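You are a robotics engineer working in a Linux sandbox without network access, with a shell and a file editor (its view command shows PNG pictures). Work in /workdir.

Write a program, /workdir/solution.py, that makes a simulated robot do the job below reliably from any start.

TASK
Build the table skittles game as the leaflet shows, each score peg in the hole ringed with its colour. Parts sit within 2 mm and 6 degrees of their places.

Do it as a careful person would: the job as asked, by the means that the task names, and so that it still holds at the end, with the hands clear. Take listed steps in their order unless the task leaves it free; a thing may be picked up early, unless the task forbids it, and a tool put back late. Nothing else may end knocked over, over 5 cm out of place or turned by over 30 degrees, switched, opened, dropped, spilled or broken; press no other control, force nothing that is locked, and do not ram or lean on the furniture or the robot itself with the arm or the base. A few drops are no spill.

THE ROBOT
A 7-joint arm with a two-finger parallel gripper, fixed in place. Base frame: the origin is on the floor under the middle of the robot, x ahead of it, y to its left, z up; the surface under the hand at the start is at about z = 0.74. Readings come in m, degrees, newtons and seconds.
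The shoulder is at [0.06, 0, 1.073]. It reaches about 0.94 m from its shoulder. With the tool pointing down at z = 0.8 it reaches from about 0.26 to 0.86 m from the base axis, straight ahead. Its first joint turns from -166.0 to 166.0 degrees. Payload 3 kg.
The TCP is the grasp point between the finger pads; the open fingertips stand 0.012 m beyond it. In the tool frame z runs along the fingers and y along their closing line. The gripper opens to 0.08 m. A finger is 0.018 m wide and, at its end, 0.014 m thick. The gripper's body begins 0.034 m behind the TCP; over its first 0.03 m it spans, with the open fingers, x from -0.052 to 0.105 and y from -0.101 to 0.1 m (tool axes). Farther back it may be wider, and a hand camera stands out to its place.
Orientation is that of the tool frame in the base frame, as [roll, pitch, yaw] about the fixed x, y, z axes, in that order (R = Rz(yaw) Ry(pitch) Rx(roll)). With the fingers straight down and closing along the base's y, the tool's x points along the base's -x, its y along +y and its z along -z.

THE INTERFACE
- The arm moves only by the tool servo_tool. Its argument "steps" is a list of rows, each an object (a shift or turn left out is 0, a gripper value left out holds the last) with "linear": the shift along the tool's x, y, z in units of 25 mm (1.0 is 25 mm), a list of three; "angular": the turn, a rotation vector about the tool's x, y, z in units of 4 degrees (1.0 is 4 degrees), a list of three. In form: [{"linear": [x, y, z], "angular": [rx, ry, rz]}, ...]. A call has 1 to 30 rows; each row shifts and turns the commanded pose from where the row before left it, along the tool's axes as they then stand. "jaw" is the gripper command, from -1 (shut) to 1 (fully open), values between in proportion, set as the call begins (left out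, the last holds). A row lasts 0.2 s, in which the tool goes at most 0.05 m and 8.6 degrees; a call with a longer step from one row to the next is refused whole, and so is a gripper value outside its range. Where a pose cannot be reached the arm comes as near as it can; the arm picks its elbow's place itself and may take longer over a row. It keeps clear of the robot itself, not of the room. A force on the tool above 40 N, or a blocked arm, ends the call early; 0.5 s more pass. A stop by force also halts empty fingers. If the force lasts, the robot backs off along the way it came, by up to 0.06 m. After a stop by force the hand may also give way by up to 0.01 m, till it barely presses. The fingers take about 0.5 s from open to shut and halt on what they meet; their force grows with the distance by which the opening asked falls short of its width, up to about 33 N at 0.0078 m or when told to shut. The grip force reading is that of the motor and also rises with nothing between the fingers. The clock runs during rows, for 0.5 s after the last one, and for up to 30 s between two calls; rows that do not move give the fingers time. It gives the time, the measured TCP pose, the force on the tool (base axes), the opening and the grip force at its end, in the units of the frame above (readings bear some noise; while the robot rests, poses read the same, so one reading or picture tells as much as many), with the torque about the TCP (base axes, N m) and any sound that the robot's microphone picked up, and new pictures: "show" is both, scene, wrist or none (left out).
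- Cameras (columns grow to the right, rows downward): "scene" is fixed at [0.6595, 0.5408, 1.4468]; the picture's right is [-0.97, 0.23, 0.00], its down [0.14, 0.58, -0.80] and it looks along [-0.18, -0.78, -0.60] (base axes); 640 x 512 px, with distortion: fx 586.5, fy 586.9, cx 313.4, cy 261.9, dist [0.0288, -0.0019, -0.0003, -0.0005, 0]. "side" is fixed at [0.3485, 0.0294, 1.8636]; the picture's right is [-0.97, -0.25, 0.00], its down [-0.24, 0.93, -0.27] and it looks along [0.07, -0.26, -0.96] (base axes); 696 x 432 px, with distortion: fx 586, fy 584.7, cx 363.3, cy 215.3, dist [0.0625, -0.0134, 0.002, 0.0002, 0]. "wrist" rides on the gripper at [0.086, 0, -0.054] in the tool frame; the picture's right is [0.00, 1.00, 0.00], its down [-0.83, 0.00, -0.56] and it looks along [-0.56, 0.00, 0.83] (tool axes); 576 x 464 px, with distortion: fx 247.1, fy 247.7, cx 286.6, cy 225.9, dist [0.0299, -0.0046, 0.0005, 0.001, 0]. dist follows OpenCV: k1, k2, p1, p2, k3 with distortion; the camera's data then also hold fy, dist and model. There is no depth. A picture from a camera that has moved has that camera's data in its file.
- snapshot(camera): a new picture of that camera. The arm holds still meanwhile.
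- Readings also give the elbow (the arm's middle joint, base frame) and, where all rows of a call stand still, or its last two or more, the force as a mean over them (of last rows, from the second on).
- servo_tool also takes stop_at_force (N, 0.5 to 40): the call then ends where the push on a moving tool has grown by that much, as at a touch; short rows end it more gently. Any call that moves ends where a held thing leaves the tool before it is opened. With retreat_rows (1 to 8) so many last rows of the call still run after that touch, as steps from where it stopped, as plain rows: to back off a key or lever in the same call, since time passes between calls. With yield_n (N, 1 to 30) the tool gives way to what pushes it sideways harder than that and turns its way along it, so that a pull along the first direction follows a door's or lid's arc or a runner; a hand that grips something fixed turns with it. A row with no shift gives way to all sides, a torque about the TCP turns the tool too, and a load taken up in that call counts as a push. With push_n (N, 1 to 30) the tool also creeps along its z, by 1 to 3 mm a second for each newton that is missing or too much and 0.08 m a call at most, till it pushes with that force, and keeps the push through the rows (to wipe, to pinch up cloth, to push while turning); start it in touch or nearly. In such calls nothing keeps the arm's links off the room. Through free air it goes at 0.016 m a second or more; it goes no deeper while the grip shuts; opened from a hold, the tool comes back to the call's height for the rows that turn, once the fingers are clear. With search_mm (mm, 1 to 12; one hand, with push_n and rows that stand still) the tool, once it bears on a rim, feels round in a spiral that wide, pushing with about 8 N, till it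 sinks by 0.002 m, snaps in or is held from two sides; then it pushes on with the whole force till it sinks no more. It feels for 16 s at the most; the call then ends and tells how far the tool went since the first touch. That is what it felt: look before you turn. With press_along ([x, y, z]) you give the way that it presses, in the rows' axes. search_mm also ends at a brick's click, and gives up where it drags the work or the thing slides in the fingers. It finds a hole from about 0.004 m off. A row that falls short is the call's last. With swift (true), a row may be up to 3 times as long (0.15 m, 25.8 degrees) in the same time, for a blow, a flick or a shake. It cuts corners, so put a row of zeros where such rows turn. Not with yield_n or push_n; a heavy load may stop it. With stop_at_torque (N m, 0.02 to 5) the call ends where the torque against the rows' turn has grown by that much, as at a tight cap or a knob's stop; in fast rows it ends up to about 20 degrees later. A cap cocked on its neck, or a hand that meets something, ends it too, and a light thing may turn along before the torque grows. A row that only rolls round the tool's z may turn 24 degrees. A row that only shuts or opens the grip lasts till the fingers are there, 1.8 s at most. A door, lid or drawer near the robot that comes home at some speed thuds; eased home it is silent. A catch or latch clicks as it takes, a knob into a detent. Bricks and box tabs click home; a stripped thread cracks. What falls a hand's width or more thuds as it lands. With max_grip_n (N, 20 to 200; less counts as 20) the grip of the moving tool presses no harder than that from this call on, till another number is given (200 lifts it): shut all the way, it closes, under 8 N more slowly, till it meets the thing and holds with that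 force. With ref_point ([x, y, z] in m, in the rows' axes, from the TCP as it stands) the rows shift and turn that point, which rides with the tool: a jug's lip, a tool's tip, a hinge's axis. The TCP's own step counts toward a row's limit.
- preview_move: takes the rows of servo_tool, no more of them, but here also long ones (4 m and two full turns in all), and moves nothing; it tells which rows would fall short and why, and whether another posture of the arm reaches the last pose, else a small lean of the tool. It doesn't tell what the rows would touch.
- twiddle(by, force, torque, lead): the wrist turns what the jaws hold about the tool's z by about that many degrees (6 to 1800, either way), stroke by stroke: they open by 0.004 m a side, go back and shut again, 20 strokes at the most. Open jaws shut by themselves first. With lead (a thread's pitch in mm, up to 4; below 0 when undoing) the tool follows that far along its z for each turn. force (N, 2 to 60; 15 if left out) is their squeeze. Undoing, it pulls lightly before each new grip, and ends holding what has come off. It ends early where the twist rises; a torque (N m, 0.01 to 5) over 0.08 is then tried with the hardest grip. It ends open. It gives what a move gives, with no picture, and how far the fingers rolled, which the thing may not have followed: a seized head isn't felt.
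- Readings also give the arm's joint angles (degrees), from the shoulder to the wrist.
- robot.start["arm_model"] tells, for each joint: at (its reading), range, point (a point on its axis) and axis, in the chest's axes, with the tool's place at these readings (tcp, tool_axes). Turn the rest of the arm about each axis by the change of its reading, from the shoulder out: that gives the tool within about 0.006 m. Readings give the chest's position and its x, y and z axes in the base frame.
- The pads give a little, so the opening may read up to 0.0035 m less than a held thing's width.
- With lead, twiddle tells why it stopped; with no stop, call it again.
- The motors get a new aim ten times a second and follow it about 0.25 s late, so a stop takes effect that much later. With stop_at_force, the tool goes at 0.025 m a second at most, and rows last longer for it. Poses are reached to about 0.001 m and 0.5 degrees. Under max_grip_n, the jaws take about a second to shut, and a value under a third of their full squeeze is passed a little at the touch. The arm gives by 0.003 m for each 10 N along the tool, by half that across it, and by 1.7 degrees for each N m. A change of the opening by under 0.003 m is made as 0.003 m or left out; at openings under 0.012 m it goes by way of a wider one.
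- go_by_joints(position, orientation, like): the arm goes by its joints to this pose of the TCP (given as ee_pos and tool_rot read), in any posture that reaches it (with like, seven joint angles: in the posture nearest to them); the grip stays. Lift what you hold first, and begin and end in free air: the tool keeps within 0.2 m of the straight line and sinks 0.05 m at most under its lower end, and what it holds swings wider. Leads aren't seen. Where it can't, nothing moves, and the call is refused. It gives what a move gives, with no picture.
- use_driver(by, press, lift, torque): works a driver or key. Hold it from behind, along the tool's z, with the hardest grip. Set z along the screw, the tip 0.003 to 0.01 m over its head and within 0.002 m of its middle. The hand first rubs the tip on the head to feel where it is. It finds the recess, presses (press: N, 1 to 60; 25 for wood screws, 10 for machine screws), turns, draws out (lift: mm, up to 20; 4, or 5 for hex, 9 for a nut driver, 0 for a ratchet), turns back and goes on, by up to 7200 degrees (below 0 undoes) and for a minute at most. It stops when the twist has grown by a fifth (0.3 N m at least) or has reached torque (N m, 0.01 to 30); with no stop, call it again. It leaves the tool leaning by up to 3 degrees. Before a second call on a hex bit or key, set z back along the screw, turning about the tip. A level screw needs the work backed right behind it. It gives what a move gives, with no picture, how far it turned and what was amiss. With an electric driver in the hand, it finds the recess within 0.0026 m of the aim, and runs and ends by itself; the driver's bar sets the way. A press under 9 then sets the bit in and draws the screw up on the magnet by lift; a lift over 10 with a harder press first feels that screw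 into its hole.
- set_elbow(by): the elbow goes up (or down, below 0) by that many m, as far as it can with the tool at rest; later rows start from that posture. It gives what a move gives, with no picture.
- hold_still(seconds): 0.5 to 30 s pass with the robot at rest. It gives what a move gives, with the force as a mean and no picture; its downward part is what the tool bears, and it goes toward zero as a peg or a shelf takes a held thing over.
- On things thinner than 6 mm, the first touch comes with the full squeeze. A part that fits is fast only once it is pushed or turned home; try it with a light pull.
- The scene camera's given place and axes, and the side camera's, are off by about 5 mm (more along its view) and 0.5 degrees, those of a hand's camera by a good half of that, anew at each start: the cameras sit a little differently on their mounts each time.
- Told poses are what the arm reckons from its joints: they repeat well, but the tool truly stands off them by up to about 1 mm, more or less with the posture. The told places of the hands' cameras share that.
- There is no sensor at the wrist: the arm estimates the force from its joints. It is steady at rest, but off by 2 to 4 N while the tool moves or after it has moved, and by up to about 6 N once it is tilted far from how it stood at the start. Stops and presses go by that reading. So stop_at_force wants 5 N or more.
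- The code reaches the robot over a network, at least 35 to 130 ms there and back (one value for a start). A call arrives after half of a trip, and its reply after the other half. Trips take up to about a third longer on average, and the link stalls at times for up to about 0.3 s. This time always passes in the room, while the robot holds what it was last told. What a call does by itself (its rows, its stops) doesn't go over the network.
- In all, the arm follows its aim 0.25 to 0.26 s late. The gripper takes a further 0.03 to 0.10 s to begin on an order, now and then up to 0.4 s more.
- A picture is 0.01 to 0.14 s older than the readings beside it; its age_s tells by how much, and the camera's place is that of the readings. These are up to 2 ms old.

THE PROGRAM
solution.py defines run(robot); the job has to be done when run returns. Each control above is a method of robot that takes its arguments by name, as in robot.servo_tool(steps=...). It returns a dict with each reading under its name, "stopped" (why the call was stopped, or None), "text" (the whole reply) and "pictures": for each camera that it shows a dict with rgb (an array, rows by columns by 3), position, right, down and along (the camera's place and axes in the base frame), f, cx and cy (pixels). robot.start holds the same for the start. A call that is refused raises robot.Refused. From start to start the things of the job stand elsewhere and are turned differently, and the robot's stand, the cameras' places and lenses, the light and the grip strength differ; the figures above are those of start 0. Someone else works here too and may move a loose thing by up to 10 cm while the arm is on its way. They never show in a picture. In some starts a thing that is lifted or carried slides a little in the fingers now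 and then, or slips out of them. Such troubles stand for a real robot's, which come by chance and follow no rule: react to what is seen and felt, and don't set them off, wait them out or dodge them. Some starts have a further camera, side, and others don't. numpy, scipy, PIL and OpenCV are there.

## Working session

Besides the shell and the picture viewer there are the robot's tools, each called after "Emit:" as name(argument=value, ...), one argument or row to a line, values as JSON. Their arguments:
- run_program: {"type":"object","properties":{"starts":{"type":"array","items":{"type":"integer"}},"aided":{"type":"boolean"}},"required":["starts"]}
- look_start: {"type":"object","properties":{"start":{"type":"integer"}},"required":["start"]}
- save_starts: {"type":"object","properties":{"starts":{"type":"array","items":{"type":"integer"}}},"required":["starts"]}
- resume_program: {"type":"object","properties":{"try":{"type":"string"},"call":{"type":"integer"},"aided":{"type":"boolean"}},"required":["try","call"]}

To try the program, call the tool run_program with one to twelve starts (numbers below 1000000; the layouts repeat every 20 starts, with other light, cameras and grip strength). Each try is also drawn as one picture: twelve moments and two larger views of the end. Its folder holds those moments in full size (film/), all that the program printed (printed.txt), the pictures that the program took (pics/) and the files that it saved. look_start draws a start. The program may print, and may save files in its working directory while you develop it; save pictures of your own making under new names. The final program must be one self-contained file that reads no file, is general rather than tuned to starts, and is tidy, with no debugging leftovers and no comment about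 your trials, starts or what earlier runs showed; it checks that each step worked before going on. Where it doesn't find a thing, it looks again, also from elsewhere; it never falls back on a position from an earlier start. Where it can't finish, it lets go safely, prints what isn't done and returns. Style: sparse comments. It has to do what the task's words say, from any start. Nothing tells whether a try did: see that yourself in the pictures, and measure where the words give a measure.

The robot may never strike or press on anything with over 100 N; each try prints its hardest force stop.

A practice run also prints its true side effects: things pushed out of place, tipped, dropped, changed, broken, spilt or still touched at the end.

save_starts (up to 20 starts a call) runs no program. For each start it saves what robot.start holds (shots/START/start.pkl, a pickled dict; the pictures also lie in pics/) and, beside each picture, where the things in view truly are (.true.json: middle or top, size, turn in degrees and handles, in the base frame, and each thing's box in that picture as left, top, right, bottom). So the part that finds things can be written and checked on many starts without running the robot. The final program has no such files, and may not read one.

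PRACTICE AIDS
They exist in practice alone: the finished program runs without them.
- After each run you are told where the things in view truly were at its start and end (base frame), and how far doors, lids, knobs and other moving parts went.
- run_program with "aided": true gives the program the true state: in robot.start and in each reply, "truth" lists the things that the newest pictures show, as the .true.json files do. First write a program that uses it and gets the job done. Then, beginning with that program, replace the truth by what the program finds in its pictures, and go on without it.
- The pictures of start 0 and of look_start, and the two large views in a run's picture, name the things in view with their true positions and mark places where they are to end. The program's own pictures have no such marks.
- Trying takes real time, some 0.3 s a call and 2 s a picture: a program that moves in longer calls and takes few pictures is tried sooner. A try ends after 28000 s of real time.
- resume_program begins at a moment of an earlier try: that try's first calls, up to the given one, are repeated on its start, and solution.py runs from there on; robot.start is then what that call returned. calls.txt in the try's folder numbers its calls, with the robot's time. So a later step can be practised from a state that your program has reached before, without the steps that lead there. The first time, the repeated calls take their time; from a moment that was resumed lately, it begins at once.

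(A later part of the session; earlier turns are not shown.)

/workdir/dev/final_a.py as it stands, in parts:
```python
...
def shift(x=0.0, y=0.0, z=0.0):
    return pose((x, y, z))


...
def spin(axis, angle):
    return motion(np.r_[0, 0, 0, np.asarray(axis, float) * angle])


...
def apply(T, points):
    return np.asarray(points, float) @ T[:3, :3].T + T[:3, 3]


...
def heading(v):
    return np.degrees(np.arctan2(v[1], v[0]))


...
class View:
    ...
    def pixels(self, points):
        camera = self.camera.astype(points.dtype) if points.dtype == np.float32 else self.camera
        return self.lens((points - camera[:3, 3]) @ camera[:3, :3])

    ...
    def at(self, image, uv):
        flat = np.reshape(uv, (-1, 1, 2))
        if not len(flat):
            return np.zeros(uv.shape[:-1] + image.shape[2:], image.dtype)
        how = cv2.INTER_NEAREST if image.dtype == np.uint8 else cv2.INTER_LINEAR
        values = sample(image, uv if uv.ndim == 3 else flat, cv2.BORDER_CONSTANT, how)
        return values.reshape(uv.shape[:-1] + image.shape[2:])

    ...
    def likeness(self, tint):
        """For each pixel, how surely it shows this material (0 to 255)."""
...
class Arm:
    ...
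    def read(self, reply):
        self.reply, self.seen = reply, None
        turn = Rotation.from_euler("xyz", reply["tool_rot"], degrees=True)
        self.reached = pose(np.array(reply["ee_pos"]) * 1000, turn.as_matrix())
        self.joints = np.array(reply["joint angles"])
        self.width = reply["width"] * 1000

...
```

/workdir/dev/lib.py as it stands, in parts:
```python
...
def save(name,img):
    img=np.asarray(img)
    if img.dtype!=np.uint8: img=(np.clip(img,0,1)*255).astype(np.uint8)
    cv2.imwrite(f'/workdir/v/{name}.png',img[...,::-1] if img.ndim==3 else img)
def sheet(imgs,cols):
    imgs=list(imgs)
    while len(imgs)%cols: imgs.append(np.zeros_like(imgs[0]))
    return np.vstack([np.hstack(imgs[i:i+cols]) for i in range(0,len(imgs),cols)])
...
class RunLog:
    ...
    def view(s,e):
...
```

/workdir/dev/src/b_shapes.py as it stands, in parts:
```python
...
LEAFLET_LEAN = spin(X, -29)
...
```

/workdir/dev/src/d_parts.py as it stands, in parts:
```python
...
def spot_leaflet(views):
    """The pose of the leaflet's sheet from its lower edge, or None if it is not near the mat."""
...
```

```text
   found [('long rail', array([55., 95., 23.]), 28, np.float64(0.25))] {}

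   gone long rail [54.98 95.43 22.74] 0.06793338316443157
   found [] {'long rail': 1}
   audit b(-0.1 -0.2 -0.0|1.00 1025) lo(1.0 q0.75 m0.91) po(0.6 q0.53 m0.75) po(0.7 q0.58 m0.75) po(0.7 q0.51 m0.74) po(0.6 q0.60 m0.81)

   found [] {'long rail': 1}

   found [] {'long rail': 1}

Not in place: long rail, short rail, short rail, king, skittle, skittle, skittle, skittle, skittle, skittle, skittle, skittle, blue peg, red peg, top.
------------------------------------------------------------------------------------------------------------------------------------------------------------------------------------------------------------------------------------------------------------------------------------------------------------------------------------------------------------------------------------------------------------------------------------------------------------------------------------------------------------------------------------------------------------------------------------------------------------------------------------------------------------------------------------------------------------------------------------------------------------------------------------------------------------------------------------------------------------------------------------------------------------------------------------------------------------------------------------------------------------------------------------------------------------------------------------------------------------------------------------------------------------------------------------------------------------------------------------------------------------------------------------------------------------------------------------------------------------------------------------------------------------------------------------------------------------------------------------------------------------------------------------------------------------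 time 4546.6 ['long rail', 'short rail', 'short rail', 'king', 'skittle', 'skittle', 'skittle', 'skittle', 'skittle', 'skittle', 'skittle', 'skittle', 'blue peg', 'red peg', 'top']

start 81: the program ran to its end; ended at 1075 s after 530 calls; force stops 0; side effects: none; picture: runs/037_start81/film.png
truly, at the start (base frame, m): skittle table middle [0.585, 0.25, 0.758], turned -90.0 degrees; corner post middle [0.611, 0.591, 0.773], turned 160.0 degrees; corner post middle [0.53, 0.608, 0.773], turned 91.0 degrees; corner post middle [0.689, 0.518, 0.773], turned -160.0 degrees; corner post middle [0.707, 0.603, 0.773], turned -141.0 degrees; long rail middle [0.435, 0.52, 0.766], turned -90.0 degrees; short rail middle [0.62, 0.679, 0.759], turned -32.0 degrees; long rail middle [0.477, 0.52, 0.766], turned -90.0 degrees; short rail middle [0.561, 0.52, 0.766], turned -90.0 degrees; small skittle middle [0.405, -0.091, 0.78], turned 104.0 degrees; small skittle middle [0.526, 0.072, 0.78], turned -151.0 degrees; small skittle middle [0.504, -0.062, 0.78], turned -59.0 degrees; small skittle middle [0.62, -0.045, 0.78], turned -3.0 degrees; king skittle middle [0.679, 0.048, 0.786], turned -60.0 degrees; small skittle middle [0.548, -0.194, 0.771], turned 110.0 degrees; small skittle middle [0.406, -0.138, 0.78], turned 174.0 degrees
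truly, at the end (base frame, m): skittle table middle [0.585, 0.25, 0.758], turned -90.0 degrees; corner post middle [0.505, 0.355, 0.781], turned -90.0 degrees; corner post middle [0.665, 0.356, 0.781], turned -180.0 degrees; corner post middle [0.666, 0.145, 0.781], turned 90.0 degrees; corner post middle [0.505, 0.145, 0.781], turned 0.0 degrees; long rail middle [0.665, 0.25, 0.781], turned -90.0 degrees; short rail middle [0.586, 0.145, 0.781], turned -180.0 degrees; long rail middle [0.505, 0.25, 0.781], turned -90.0 degrees; short rail middle [0.586, 0.355, 0.781], turned -180.0 degrees; small skittle middle [0.585, 0.171, 0.795], turned 49.0 degrees; small skittle middle [0.611, 0.252, 0.795], turned 42.0 degrees; small skittle middle [0.639, 0.225, 0.795], turned 152.0 degrees; small skittle middle [0.531, 0.225, 0.795], turned 137.0 degrees; king skittle middle [0.584, 0.225, 0.801], turned 13.0 degrees; small skittle middle [0.558, 0.252, 0.795], turned 74.0 degrees; small skittle middle [0.612, 0.198, 0.795], turned 127.0 degrees
.9 0.5  end[-0.6  1.  -0.2] F1 b(0.0 0.1 -0.0|1.00 73) bl(0.9 q0.71 m0.85)
18 991s red peg [190.  60.  39.] p0 L0 aim(0.4 q0.79) t[-0.1  0.2 -0.4] w11.0 h(0.1 0.1 0.1 q0.80/0.87) b(0.1 0.2 0.0|1.00 108) b(-0.1 0.0 -0.0|0.88 25) 0.3  end[-0.  -0.1 -0.1] F1 b(-0.1 0.0 0.1|1.00 55) re(1.1 q0.49 m0.68)
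19 1024s top [ 383. -118.   35.] p0 L0 aim(0.2 q0.57) t[ 0.5 -0.2  0.7] w9.4 h(0.3 0.3 -0.0 q0.65/0.69) b(-0.0 -0.0 -0.0|1.00 104) b(-0.0 -0.4 0.0|0.99 78) 0.1  end[-0.4  0.2 -0.3] F1 b(0.6 0.5 -0.0|0.98 97) to(1.0 q0.64 m0.79)
   audit b(-0.2 -0.1 0.0|1.00 303) lo(0.6 q0.72 m0.89) lo(0.9 q0.70 m0.90) sh(0.3 q0.75 m0.89) sh(1.9 q0.67 m0.83) po(0.6 q0.63 m0.78) po(1.6 q0.57 m0.80) po(1.0 q0.66 m0.79) po(0.6 q0.65 m0.81) ki(0.7 q0.87 m0.96) sk(0.6 q0.62 m0.85) sk(0.8 q0.63 m0.84) sk(0.7 q0.52 m0.85) sk(0.8 q0.56 m0.82) sk(0.7 q0.57 m0.86) sk(0.7 q0.71 m0.92) sk(0.6 q0.61 m0.91) sk(0.6 q0.62 m0.86) bl(0.6 q0.47 m0.76) re(0.3 q0.46 m0.79) to(0.6 q0.63 m0.74)


The game is built.
------------------------------------------------------------------------------------------------------------------------------------------------------------------------------------------------------------------------------------------------------------------------------------------------------------------------------------------------------------------------------------------------------------------------------------------------------------------------------------------------------------------------------------------------------------------------------------------------------------------------------------------------------------------------------------------------------------------------------------------------------------------------------------------------------------------------------------------------------------------------------------------------------------------------------------------------------------------------------------------------------------------------------------------------------------------------------------------------------------------------------------------------------------------------------------------------------------------------------------------------------------------------------------------------------------------------------------------------------------------------------------------------------------------------------------------------------------------------------------------------------------------------------------------------------------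 time 1074.9 []

start 80: the program ran to its end; ended at 1548 s after 728 calls; force stops 0; side effects: none; picture: runs/037_start80/film.png
truly, at the start (base frame, m): skittle table middle [0.414, -0.272, 0.758], turned -135.0 degrees; corner post middle [0.79, -0.016, 0.764], turned 18.0 degrees; corner post middle [0.672, 0.014, 0.773], turned 140.0 degrees; corner post middle [0.624, -0.162, 0.773], turned 133.0 degrees; corner post middle [0.617, -0.235, 0.773], turned 82.0 degrees; long rail middle [0.499, 0.025, 0.766], turned -135.0 degrees; short rail middle [0.686, -0.044, 0.763], turned 46.0 degrees; long rail middle [0.528, -0.005, 0.766], turned -135.0 degrees; short rail middle [0.588, -0.064, 0.766], turned -135.0 degrees; small skittle middle [0.156, -0.322, 0.78], turned -163.0 degrees; small skittle middle [0.257, -0.404, 0.78], turned 66.0 degrees; small skittle middle [0.12, -0.591, 0.771], turned 107.0 degrees; small skittle middle [0.011, -0.493, 0.771], turned 180.0 degrees; king skittle middle [0.207, -0.311, 0.786], turned 67.0 degrees; small skittle middle [0.175, -0.633, 0.771], turned -109.0 degrees; small skittle middle [0.187, -0.38, 0.78], turned 30.0 degrees
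truly, at the end (base frame, m): skittle table middle [0.414, -0.272, 0.758], turned -135.0 degrees; corner post middle [0.397, -0.403, 0.781], turned 45.0 degrees; corner post middle [0.283, -0.29, 0.781], turned -45.0 degrees; corner post middle [0.432, -0.141, 0.781], turned -135.0 degrees; corner post middle [0.545, -0.255, 0.781], turned 135.0 degrees; long rail middle [0.471, -0.329, 0.781], turned -135.0 degrees; short rail middle [0.488, -0.198, 0.781], turned -45.0 degrees; long rail middle [0.358, -0.216, 0.781], turned -135.0 degrees; short rail middle [0.34, -0.347, 0.781], turned 135.0 degrees; small skittle middle [0.358, -0.327, 0.795], turned -166.0 degrees; small skittle middle [0.358, -0.29, 0.795], turned -147.0 degrees; small skittle middle [0.434, -0.29, 0.795], turned 100.0 degrees; small skittle middle [0.435, -0.328, 0.795], turned 180.0 degrees; king skittle middle [0.397, -0.29, 0.801], turned 165.0 degrees; small skittle middle [0.396, -0.251, 0.795], turned 5.0 degrees; small skittle middle [0.396, -0.328, 0.795], turned -166.0 degrees
nd[-0.3  0.3 -0.2] F0 b(-0.1 0.6 0.0|0.95 73) bl(0.6 q0.58 m0.75)
18 1464s red peg [190.  60.  39.] p0 L0 aim(0.2 q0.77) t[ 0.6  0.2 -0. ] w10.6 h(0.1 0.0 0.1 q0.88/0.88) b(0.3 -0.4 0.0|1.00 100) b(-0.1 -0.1 0.0|0.99 88) 0.4 0.1  end[0.1 0.1 0.2] F1 b(-0.2 -0.1 -0.1|0.98 87) re(0.5 q0.55 m0.71)
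19 1500s top [282.  10.  35.] p0 L0 aim(0.4 q0.57) t[-0.  -0.1  0.7] w9.1 h(0.2 0.0 0.1 q0.77/0.76) b(0.4 -0.1 -0.1|1.00 100) b(-0.2 0.1 -0.0|0.87 68) 0.4 0.5 0.2  end[-0.2 -0.2 -0.2] F-0 b(-0.2 0.1 0.0|0.95 92) to(0.2 q0.63 m0.74)
   audit b(-0.0 -0.1 0.0|0.99 295) lo(0.6 q0.57 m0.74) lo(0.6 q0.66 m0.80) sh(0.5 q0.71 m0.82) sh(0.8 q0.61 m0.88) po(0.6 q0.58 m0.73) po(0.3 q0.58 m0.75) po(1.0 q0.49 m0.72) sk(0.5 q0.52 m0.81) sk(0.7 q0.53 m0.81) sk(0.6 q0.54 m0.80) sk(0.9 q0.55 m0.79) sk(0.7 q0.48 m0.83) sk(0.5 q0.45 m0.70) sk(0.4 q0.49 m0.78) bl(0.9 q0.43 m0.62) re(0.8 q0.46 m0.70) to(0.5 q0.58 m0.76) po(0.8 q0.54 m0.70) ki(0.6 q0.79 m0.94) sk(0.9 q0.60 m0.83)


The game is built.
------------------------------------------------------------------------------------------------------------------------------------------------------------------------------------------------------------------------------------------------------------------------------------------------------------------------------------------------------------------------------------------------------------------------------------------------------------------------------------------------------------------------------------------------------------------------------------------------------------------------------------------------------------------------------------------------------------------------------------------------------------------------------------------------------------------------------------------------------------------------------------------------------------------------------------------------------------------------------------------------------------------------------------------------------------------------------------------------------------------------------------------------------------------------------------------------------------------------------------------------------------------------------------------------------------------------------------------------------------------------------------------------------------------------------------------------------------------------------------------------------------------------------------------------------------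 time 1547.8 []
```

```bash
cd /workdir; python3 dev/show.py 037_start74 | cut -c1-240 | head -70; python3 dev/show.py 037_start82 | cut -c1-260 | head -40
```

```text
== 037_start74
 mat [0.2 0.35 0 0 0 0.02] [-0.2 -0.35 0 0 0 -0.02]
 found [('post', ([-316., 178., 11]), 90, 0.68), ('skittle', ([171., 170., 9]), 94, 0.46), ('skittle', ([425., -195., 31]), 0, 0.42), ('skittle', ([445., -27., 31]), 0, 0.39)] {}
 inspect post [-316 179 11] t90.0 q0.72 moved 0.4 sure 0.04
Trouble: no post can be taken.
 shifted skittle [171.1 169.87 9.29] [167.02 168.78 9.29] 5.9040223147366895 0.26570570286780937
 inspect post [-316 179 11] t90.0 q0.73 moved 0.1 sure 0.04
Trouble: no post can be taken.
 inspect post [-316 179 11] t90.0 q0.72 moved 0.3 sure 0.05
 shifted skittle [168.19 169.55 9.29] [171.07 169.81 9.29] 5.586758149325554 0.5235273936812495
Trouble: no post can be taken.
 shifted skittle [171.2 170.14 9.29] [168.3 170.24 7.13] 5.030493296275269 0.3226899662496304
 shifted skittle [168.84 171.15 6.3 ] [170.66 171.08 5.58] 3.192765678257317 0.33874375930977707
 inspect post [-316 178 11] t90.0 q0.71 moved 0.3 sure 0.04
Trouble: no post can be taken.
 shifted skittle [171.02 171.33 5.17] [170.26 173.36 4.42] 3.2504367365597355 0.37451640094149613
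 inspect post [-316 179 11] t90.0 q0.74 moved 0.4 sure 0.04
Trouble: no post can be taken.
 shifted skittle [170.7 173.08 4.24] [172.58 170.92 9.29] 6.437066829400358 0.3969737835515315
 inspect post [-316 178 11] t90.0 q0.73 moved 0.3 sure 0.03
Trouble: no post can be taken.
 shifted skittle [171.72 170.11 9.29] [168.12 170.05 9.29] 5.375131686594991 0.31110882504607135
 inspect post [-316 178 11] t90.0 q0.74 moved 0.2 sure 0.04
Trouble: no post can be taken.
 shifted skittle [168.08 169.87 9.29] [171.64 170.74 9.29] 5.4112234978164135 0.36820373265872897
 inspect post [-316 178 11] t90.0 q0.74 moved 0.1 sure 0.03
Trouble: no post can be taken.
 inspect post [-316 179 11] t90.0 q0.75 moved 0.1 sure 0.04
 shifted skittle [171.6 170.87 9.29] [167.75 169 9.29] 4.904369267466125 0.3011862051974089
 inspect skittle [445 -27 31] t0.0 q0.36 moved 0.1
 inspect skittle [424 -195 31] t0.0 q0.39 moved 0.7
14 1327s skittle [424 -195 31] p0 L0 IN[0 90]
15 1364s skittle [210 -178 40] p0 L0 IN[92 77]
 inspect skittle [171 170 9] t93.8 q0.58 moved 3.6
Trouble: no skittle can be taken.
 shifted skittle [171.04 169.64 9.29] [167.56 169.35 9.29] 4.924853914584571 0.3397193308108387
 inspect skittle [171 170 9] t93.8 q0.58 moved 4.8
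Trouble: no skittle can be taken.
 shifted skittle [171.04 169.61 9.29] [168.29 168.55 9.29] 4.267787204599209 0.36297947211678205
 inspect skittle [171 170 9] t93.8 q0.61 moved 3.8
Trouble: no skittle can be taken.
 shifted skittle [171.17 169.62 9.29] [168.58 170.53 7.08] 4.649761049777222 0.32901335033328344
 inspect skittle [171 170 9] t93.8 q0.57 moved 4.5
Trouble: no skittle can be taken.
 shifted skittle [171.17 169.77 9.29] [167.33 170.62 9.29] 5.803827323444077 0.3427853947963459
 inspect skittle [171 170 9] t93.8 q0.58 moved 6.1
Trouble: no skittle can be taken.
 shifted skittle [171.16 169.75 9.29] [168.23 170.15 7.15] 4.967333634243139 0.3255246340890246
 inspect skittle [171 170 9] t93.8 q0.57 moved 4.7
Trouble: no skittle can be taken.
 shifted skittle [171.05 169.59 9.29] [169.86 167.4 9.29] 3.2542066938399676 0.33305411496253284
 shifted skittle [170.13 167.89 9.29] [170.8 170.13 9.29] 3.1294959011613717 0.38950393221371093
Not in place: post, long rail, long rail, short rail, short rail, skittle.
 time 2560.9 ['post', 'long rail', 'long rail', 'short rail', 'short rail', 'skittle']
== 037_start82
 mat [0.16 0.32 0 0 0 -0.04] [-0.15 -0.32 0 0 0 0.04]
 TRAVEL stopped in row 16: the held thing left the tool [38.24 75.07 -7.11 0.02 -0.24 -70.58] [71.2 -4.3 -9.9 158 -1.4 26.1 -53.1] [50.16 -0.84 0 153.51 0.1 27.36 5.03]
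Trouble: stopped in row 16: the held thing left the tool.
3 300s post [-100 -184 33] p0 L0 [stopped in row 16: the held thing left the tool; the command]
 found [('post', ([-28., -121., 20]), 90, 0.65)] {}
 inspect post [-29 -121 20] t90.0 q0.71 moved 22.2 sure 0.38
3 430s post [-29 -121 20] p180 L0 down-0.1
 inspect post [-220 85 20] t90.0 q0.77 moved 22.2 sure 0.62
 TRAVEL stopped in row 5: the held thing left the tool [-12.38 0.15 23.76 -0 89.8 -0.59] [87.4 44.7 2.1 84.7 -47.8 71.8 -52 ] [66.5 41.15 0 88.96 48.99 67.92 -125.3 ]
Trouble: stopped in row 5: the held thing left the tool.
3 492s post [-220 85 20] p45 L45 [stopped in row 5: the held thing left the tool; the commande]
 found [('post', ([-222., 84., 20]), 90, 0.72)] {}
 inspect post [-221 84 20] t90.0 q0.76 moved 53.1 sure 0.60
3 623s post [-221 84 20] p45 L44 down-0.1
 TRAVEL stopped in row 4: the held thing left the tool [-269.76 229.75 0.84 0.02 -0 0.09] [96.7 17.7 -1.4 130.2 0.8 32.1 -40.2] [58.98 24.73 0 118.56 0.01 36.72 -76.03]
Trouble: stopped in row 4: the held thing left the tool.
4 711s long rail [-270 -150 26] p0 L0 [stopped in row 4: the held thing left the tool; the commande]
 found [] {'long rail': 1}
 found [('long rail', ([55., 96., 23]), 29, 0.25)] {}
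 lost long rail [54.64 95.93 22.67] 0.056818419672428976 0.29297928972136267
 found [] {'long rail': 1}
Trouble: no long rail can be taken.
 found [('long rail', ([55., 96., 23]), 28, 0.26)] {}
 gone long rail [54.88 96.01 22.71] 0.08390203404408189
 found [] {'long rail': 1}
 found [('long rail', ([55., 96., 23]), 28, 0.28)] {}
 lost long rail [54.53 95.54 23.09] 0.09217288395538521 0.3877635567021223
 found [] {'long rail': 1}
Trouble: no long rail can be taken.
 found [('long rail', ([62., 96., 23]), 28, 0.23)] {}
 gone long rail [61.81 95.82 22.71] 0.07961666073575852
 found [] {'long rail': 1}
 found [('long rail', ([43., 95., 21]), 20, 0.37)] {}
 lost long rail [43.28 94.71 21.17] 0.2462127557054321 0.4281759655078421
 found [] {'long rail': 1}
Trouble: no long rail can be taken.
 found [('long rail', ([57., 95., 23]), 28, 0.24)] {}
 gone long rail [57.05 95.29 23.06] 0.07287140800518571
 found [] {'long rail': 1}
```

View /workdir/runs/037_start74/film.png

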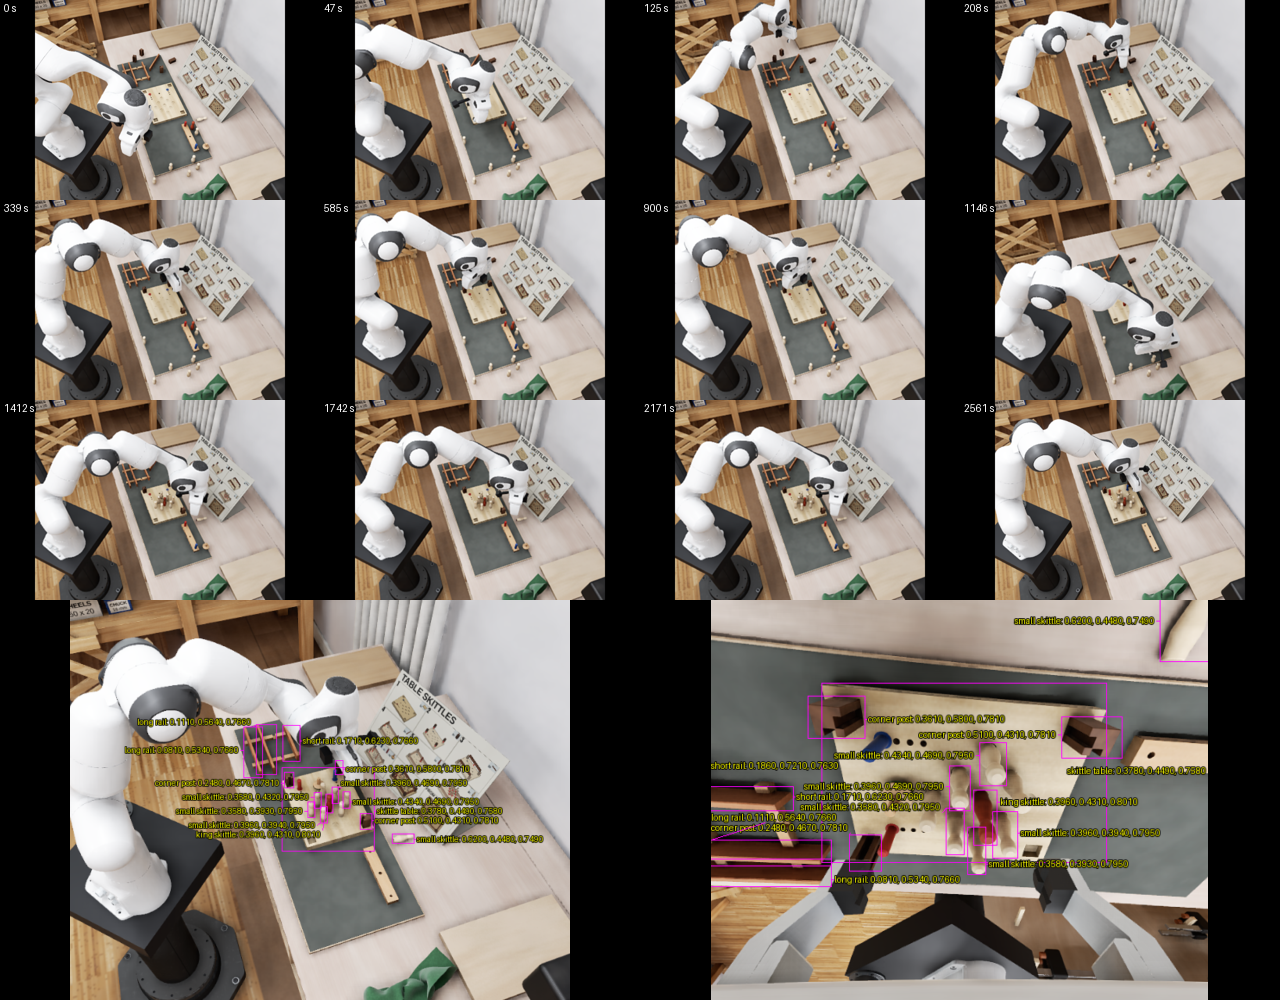

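```bash
cd /workdir; cat > /tmp/t7.py <<'E'
exec(open('/workdir/dev/lib.py').read())
import multiprocessing as mp
def work(run):
    R=RunLog(run)
    if not R.states: return
    l=R.states[0]['leaflet']
    e1=[e for e in R.log if e['lighting'] is not None][0]
    g=[e for e in R.log if e['who'][1]=='survey' and e['lighting'] is None][-16:]
    vs=[R.view(dict(e,frame=e1['frame'],mount=e1['mount'],lighting=e1['lighting'])) for e in g]
    T=spot_leaflet(vs)
    return run,None if l is None else (l[:2,3].round().tolist(),round(heading(l[:3,0]))),round(float(spot_leaflet.score),2),e1['lighting']
if __name__=='__main__':
    runs=[f.split('/')[-2] for f in sorted(glob.glob('/workdir/runs/*/log.pkl')) if f.split('/')[-2][:3] in('033','036','037')]
    with mp.Pool(2) as P:
        for r in P.map(work,runs,1): print(*r)
E
timeout 570 python3 /tmp/t7.py
```

```text
033_start40 ([21.0, 200.0], -8) 0.63 (array([0.32, 0.36, 0.4 ], dtype=float32), array([0.01, 0.03]))
033_start43 ([-6.0, 230.0], 14) 0.57 (array([0.4 , 0.41, 0.41], dtype=float32), array([ 0.01, -0.04]))
033_start45 ([-21.0, 248.0], 7) 0.54 (array([0.42, 0.45, 0.45], dtype=float32), array([ 0.03, -0.05]))
033_start51 ([-84.0, 206.0], -13) 0.72 (array([0.32, 0.34, 0.35], dtype=float32), array([0.01, 0.06]))
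033_start52 ([-135.0, 218.0], -9) 0.73 (array([0.28, 0.31, 0.35], dtype=float32), array([-0.01,  0.08]))
033_start53 ([-66.0, 194.0], 2) 0.64 (array([0.33, 0.36, 0.36], dtype=float32), array([0.02, 0.  ]))
033_start54 ([18.0, 212.0], 14) 0.66 (array([0.38, 0.41, 0.42], dtype=float32), array([ 0.01, -0.  ]))
033_start55 ([15.0, 212.0], 4) 0.63 (array([0.34, 0.35, 0.34], dtype=float32), array([0.02, 0.01]))
033_start56 ([-99.0, 197.0], -6) 0.59 (array([0.39, 0.44, 0.46], dtype=float32), array([ 0.02, -0.03]))
033_start57 ([-9.0, 173.0], 5) 0.62 (array([0.39, 0.41, 0.43], dtype=float32), array([ 0.01, -0.01]))
033_start58 ([-96.0, 245.0], -20) 0.64 (array([0.37, 0.37, 0.37], dtype=float32), array([-0.,  0.]))
033_start59 ([-129.0, 254.0], -8) 0.63 (array([0.39, 0.41, 0.42], dtype=float32), array([ 0.01, -0.01]))
036_start60 ([15.0, 203.0], -8) 0.62 (array([0.39, 0.39, 0.37], dtype=float32), array([ 0.02, -0.04]))
036_start61 ([-75.0, 206.0], -14) 0.56 (array([0.35, 0.36, 0.35], dtype=float32), array([ 0.01, -0.02]))
036_start62 ([-27.0, 242.0], 6) 0.48 (array([0.33, 0.32, 0.3 ], dtype=float32), array([-0.01, -0.  ]))
036_start63 ([-6.0, 230.0], 14) 0.59 (array([0.38, 0.39, 0.37], dtype=float32), array([ 0.04, -0.04]))
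036_start64 ([-36.0, 221.0], -4) 0.55 (array([0.39, 0.4 , 0.39], dtype=float32), array([ 0.01, -0.06]))
036_start65 ([-21.0, 248.0], 7) 0.65 (array([0.37, 0.42, 0.44], dtype=float32), array([0.02, 0.  ]))
036_start66 ([-75.0, 248.0], -20) 0.67 (array([0.37, 0.41, 0.43], dtype=float32), array([0.01, 0.06]))
036_start67 ([3.0, 218.0], 13) 0.45 (array([0.38, 0.38, 0.38], dtype=float32), array([-0.01, -0.02]))
036_start68 ([-69.0, 194.0], 11) 0.63 (array([0.36, 0.38, 0.4 ], dtype=float32), array([ 0.01, -0.02]))
036_start69 ([-96.0, 197.0], 7) 0.62 (array([0.36, 0.4 , 0.42], dtype=float32), array([0.01, 0.01]))
036_start70 ([-66.0, 254.0], -3) 0.66 (array([0.31, 0.33, 0.34], dtype=float32), array([ 0.02, -0.02]))
036_start71 ([-84.0, 206.0], -13) 0.76 (array([0.33, 0.37, 0.39], dtype=float32), array([0.01, 0.06]))
037_start72 ([-141.0, 218.0], -9) 0.59 (array([0.35, 0.36, 0.34], dtype=float32), array([ 0.03, -0.02]))
037_start73 ([-66.0, 194.0], 2) 0.67 (array([0.34, 0.37, 0.4 ], dtype=float32), array([0.01, 0.02]))
037_start74 ([-66.0, 131.0], 1) 0.25 (array([0.5 , 0.51, 0.49], dtype=float32), array([-0.  , -0.09]))
037_start75 ([15.0, 212.0], 4) 0.57 (array([0.34, 0.35, 0.36], dtype=float32), array([-0.01, -0.02]))
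037_start76 ([-105.0, 200.0], -7) 0.62 (array([0.35, 0.38, 0.39], dtype=float32), array([ 0.  , -0.01]))
037_start77 ([0.0, 176.0], 5) 0.63 (array([0.35, 0.37, 0.38], dtype=float32), array([0.  , 0.01]))
037_start78 ([-93.0, 242.0], -20) 0.61 (array([0.35, 0.38, 0.39], dtype=float32), array([0.01, 0.  ]))
037_start79 ([-126.0, 254.0], -8) 0.74 (array([0.32, 0.34, 0.37], dtype=float32), array([-0.01,  0.07]))
037_start80 ([15.0, 203.0], -8) 0.65 (array([0.32, 0.33, 0.33], dtype=float32), array([-0.  , -0.01]))
037_start81 ([-75.0, 206.0], -14) 0.67 (array([0.39, 0.41, 0.42], dtype=float32), array([ 0.01, -0.02]))
037_start82 ([-24.0, 242.0], 6) 0.62 (array([0.4 , 0.42, 0.42], dtype=float32), array([ 0.01, -0.02]))
037_start86 ([-78.0, 251.0], -20) 0.6 (array([0.33, 0.34, 0.32], dtype=float32), array([0., 0.]))
```

View /workdir/runs/037_start82/film.png

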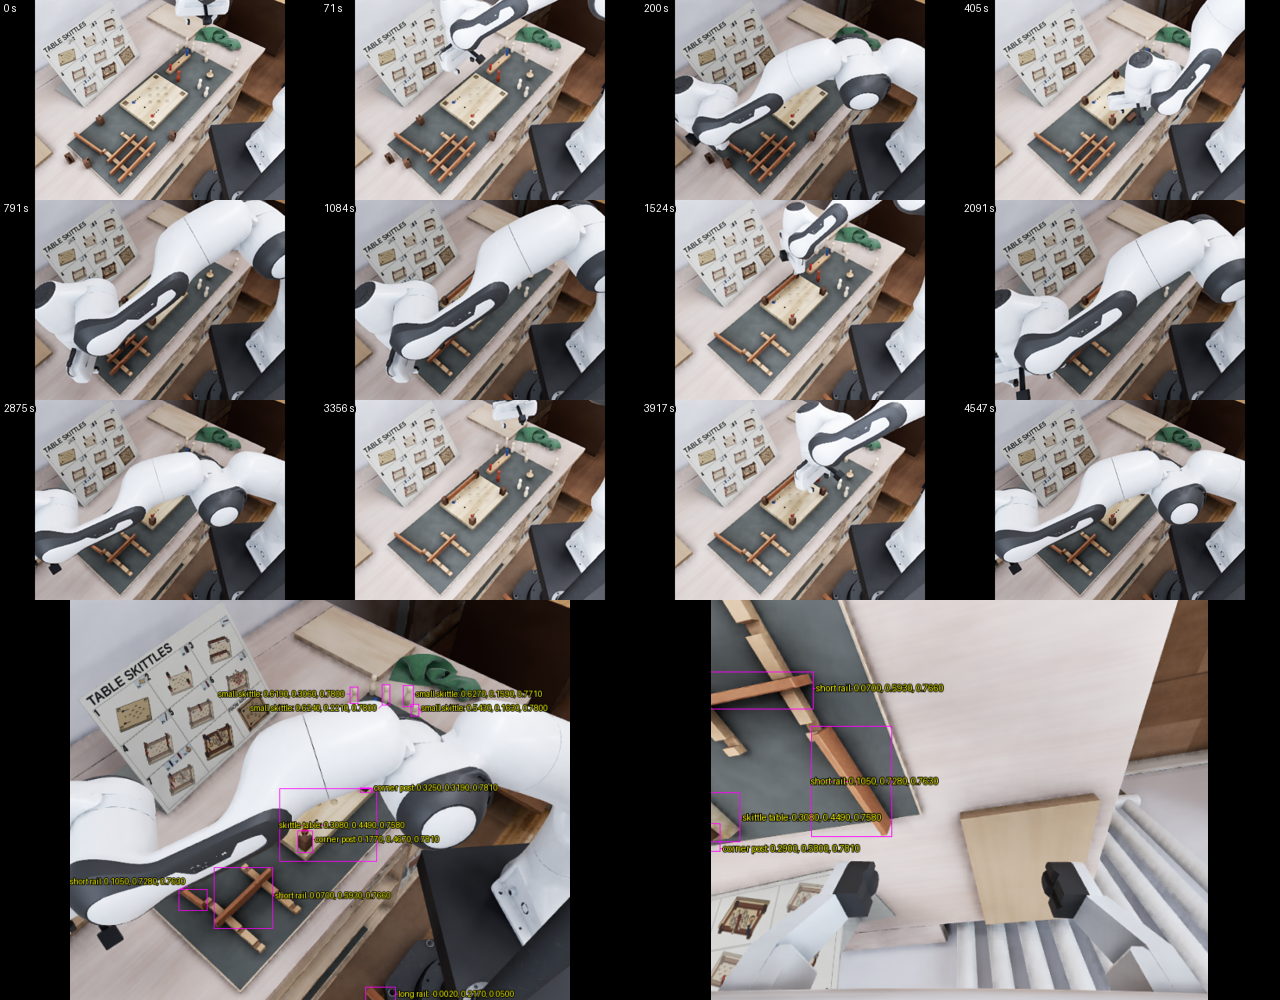

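```bash
cd /workdir; cat > /tmp/t8.py <<'E'
exec(open('/workdir/dev/lib.py').read())
ims=[]
for run in ('037_start74','033_start54'):
    R=RunLog(run);e1=[e for e in R.log if e['lighting'] is not None][0]
    g=[e for e in R.log if e['who'][1]=='survey' and e['lighting'] is None][-16:]
    vs=[R.view(dict(e,frame=e1['frame'],mount=e1['mount'],lighting=e1['lighting'])) for e in g]
    for k in (10,12):
        v=vs[k];ims+=[np.uint8(v.rgb*255),np.dstack([v.likeness('paper')]*3)]
save('l74',cv2.resize(sheet(ims,4),None,fx=.8,fy=.8,interpolation=cv2.INTER_AREA))
E
python3 /tmp/t8.py
```

```text
(no output)
```

View /workdir/v/l74.png

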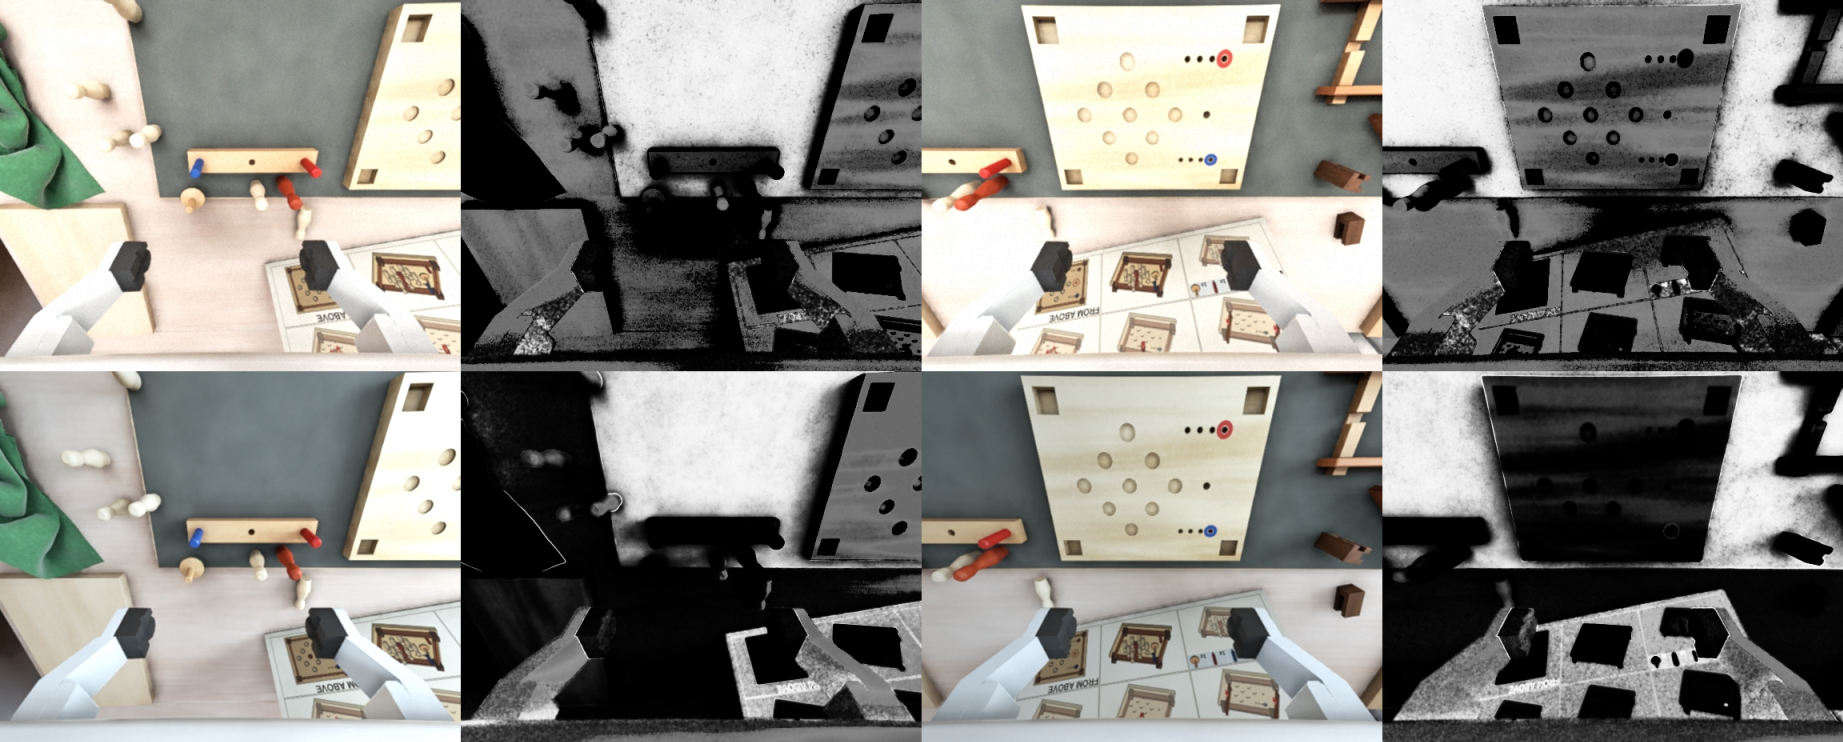

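```bash
cd /workdir; cat > /tmp/t9.py <<'E'
exec(open('/workdir/dev/lib.py').read())
runs=[f.split('/')[-2] for f in sorted(glob.glob('/workdir/runs/*/log.pkl')) if f.split('/')[-2][:3] in('033','036','037')]
import os;os.makedirs('/tmp/sv',exist_ok=True)
ims=[]
for run in runs:
    R=RunLog(run);e1=[e for e in R.log if e['lighting'] is not None][0]
    g=[e for e in R.log if e['who'][1]=='survey' and e['lighting'] is None][-16:]
    vs=[R.view(dict(e,frame=e1['frame'],mount=e1['mount'],lighting=e1['lighting'])) for e in g]
    T=R.states[0]['leaflet']
    pickle.dump(([(v.picture,v.camera,v.tool,v.width,v.lighting) for v in vs],T),open(f'/tmp/sv/{run}.pkl','wb'))
    if run=='037_start74': T=shift(18,212)@spin(Z,14)@LEAFLET_LEAN
    u,w=np.meshgrid(np.arange(-240,240,1.),np.arange(170,-10,-1.))
    P=apply(T,np.stack([u,0*u,w],-1));tot=0;wt=0
    for v in vs:
        uv=v.pixels(P);f=np.float32(v.at(v.free,uv))[...,None];tot=tot+v.at(v.rgb,uv)*f;wt=wt+f
    im=np.uint8(255*tot/np.maximum(wt,1));cv2.putText(im,run[-2:],(2,14),0,.5,(255,0,0),1);ims.append(im)
save('leaf',sheet(ims[8:],4))
E
python3 /tmp/t9.py
```

```text
(no output)
```

View /workdir/v/leaf.png

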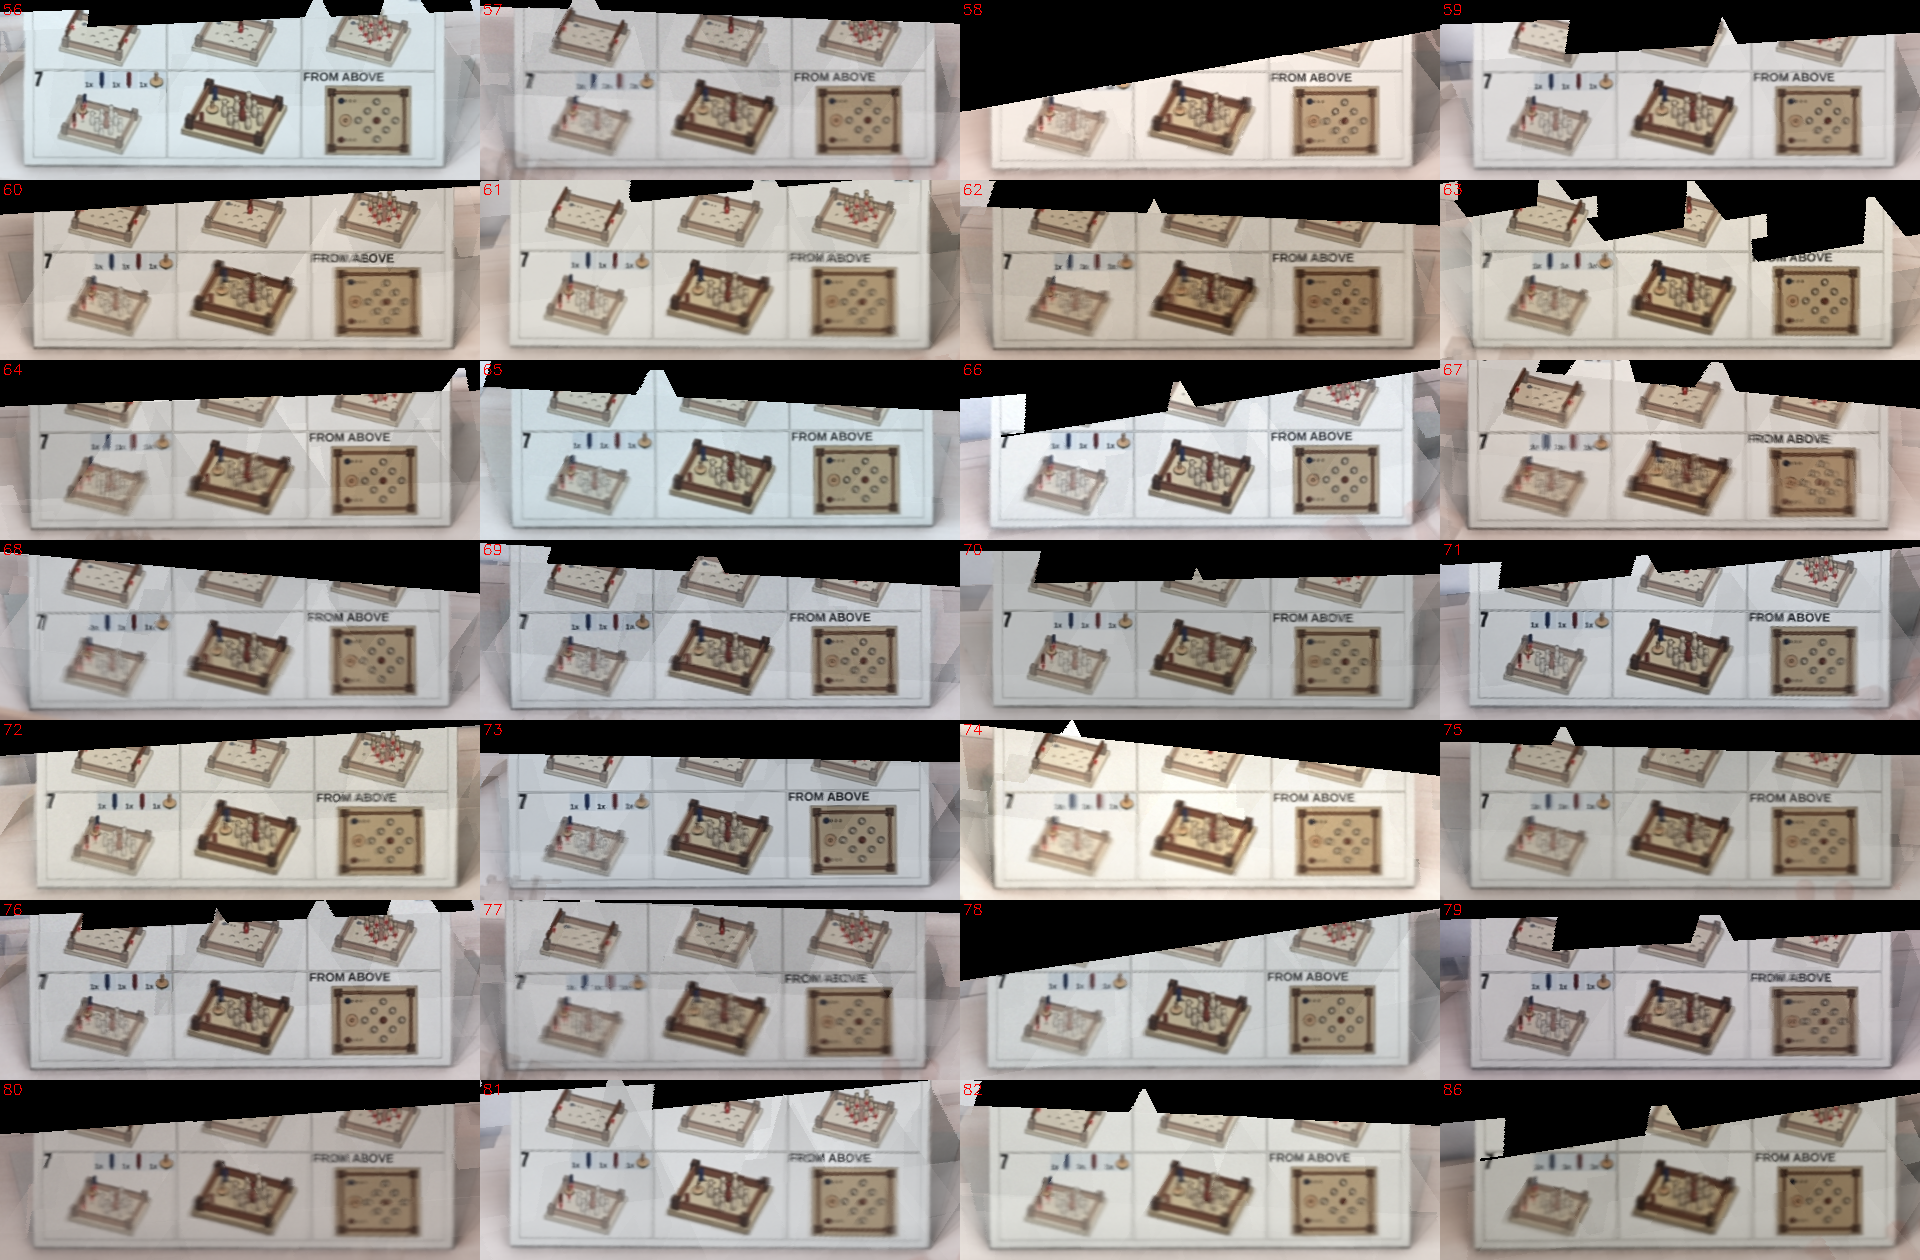

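```bash
cd /workdir; cat > /tmp/t10.py <<'E'
exec(open('/workdir/dev/lib.py').read())
im=cv2.imread('/workdir/v/leaf.png')[...,0].astype(np.float32)
tiles=[im[r*180:(r+1)*180,c*480:(c+1)*480] for r in range(7) for c in range(4)]
m=np.median([t/np.median(t[80:160,40:440]) for t in tiles],0)
o=cv2.resize(np.uint8(np.clip(m*220,0,255)),None,fx=4,fy=4,interpolation=cv2.INTER_CUBIC);o=np.dstack([o]*3)
D=[(0.35,[(-175,26),(-101,15),(-90,57),(-158,70)]),(0.75,[(-53,28),(35,14),(54,68),(-33,88)]),(0.65,[(91,14),(176,14),(176,83),(91,83)])]
for a,p in D: cv2.polylines(o,[np.int32([((u+240)*4,(170-w)*4) for u,w in p])],True,(255,0,0))
for a,p in D:
    k=np.zeros(m.shape,np.uint8);cv2.fillConvexPoly(k,np.int32([(u+240,170-w) for u,w in p]),1);print(1-m[k>0].mean())
save('leaf2',o[240:])
E
python3 /tmp/t10.py
```

```text
0.2288078
0.44123012
0.4327278
```

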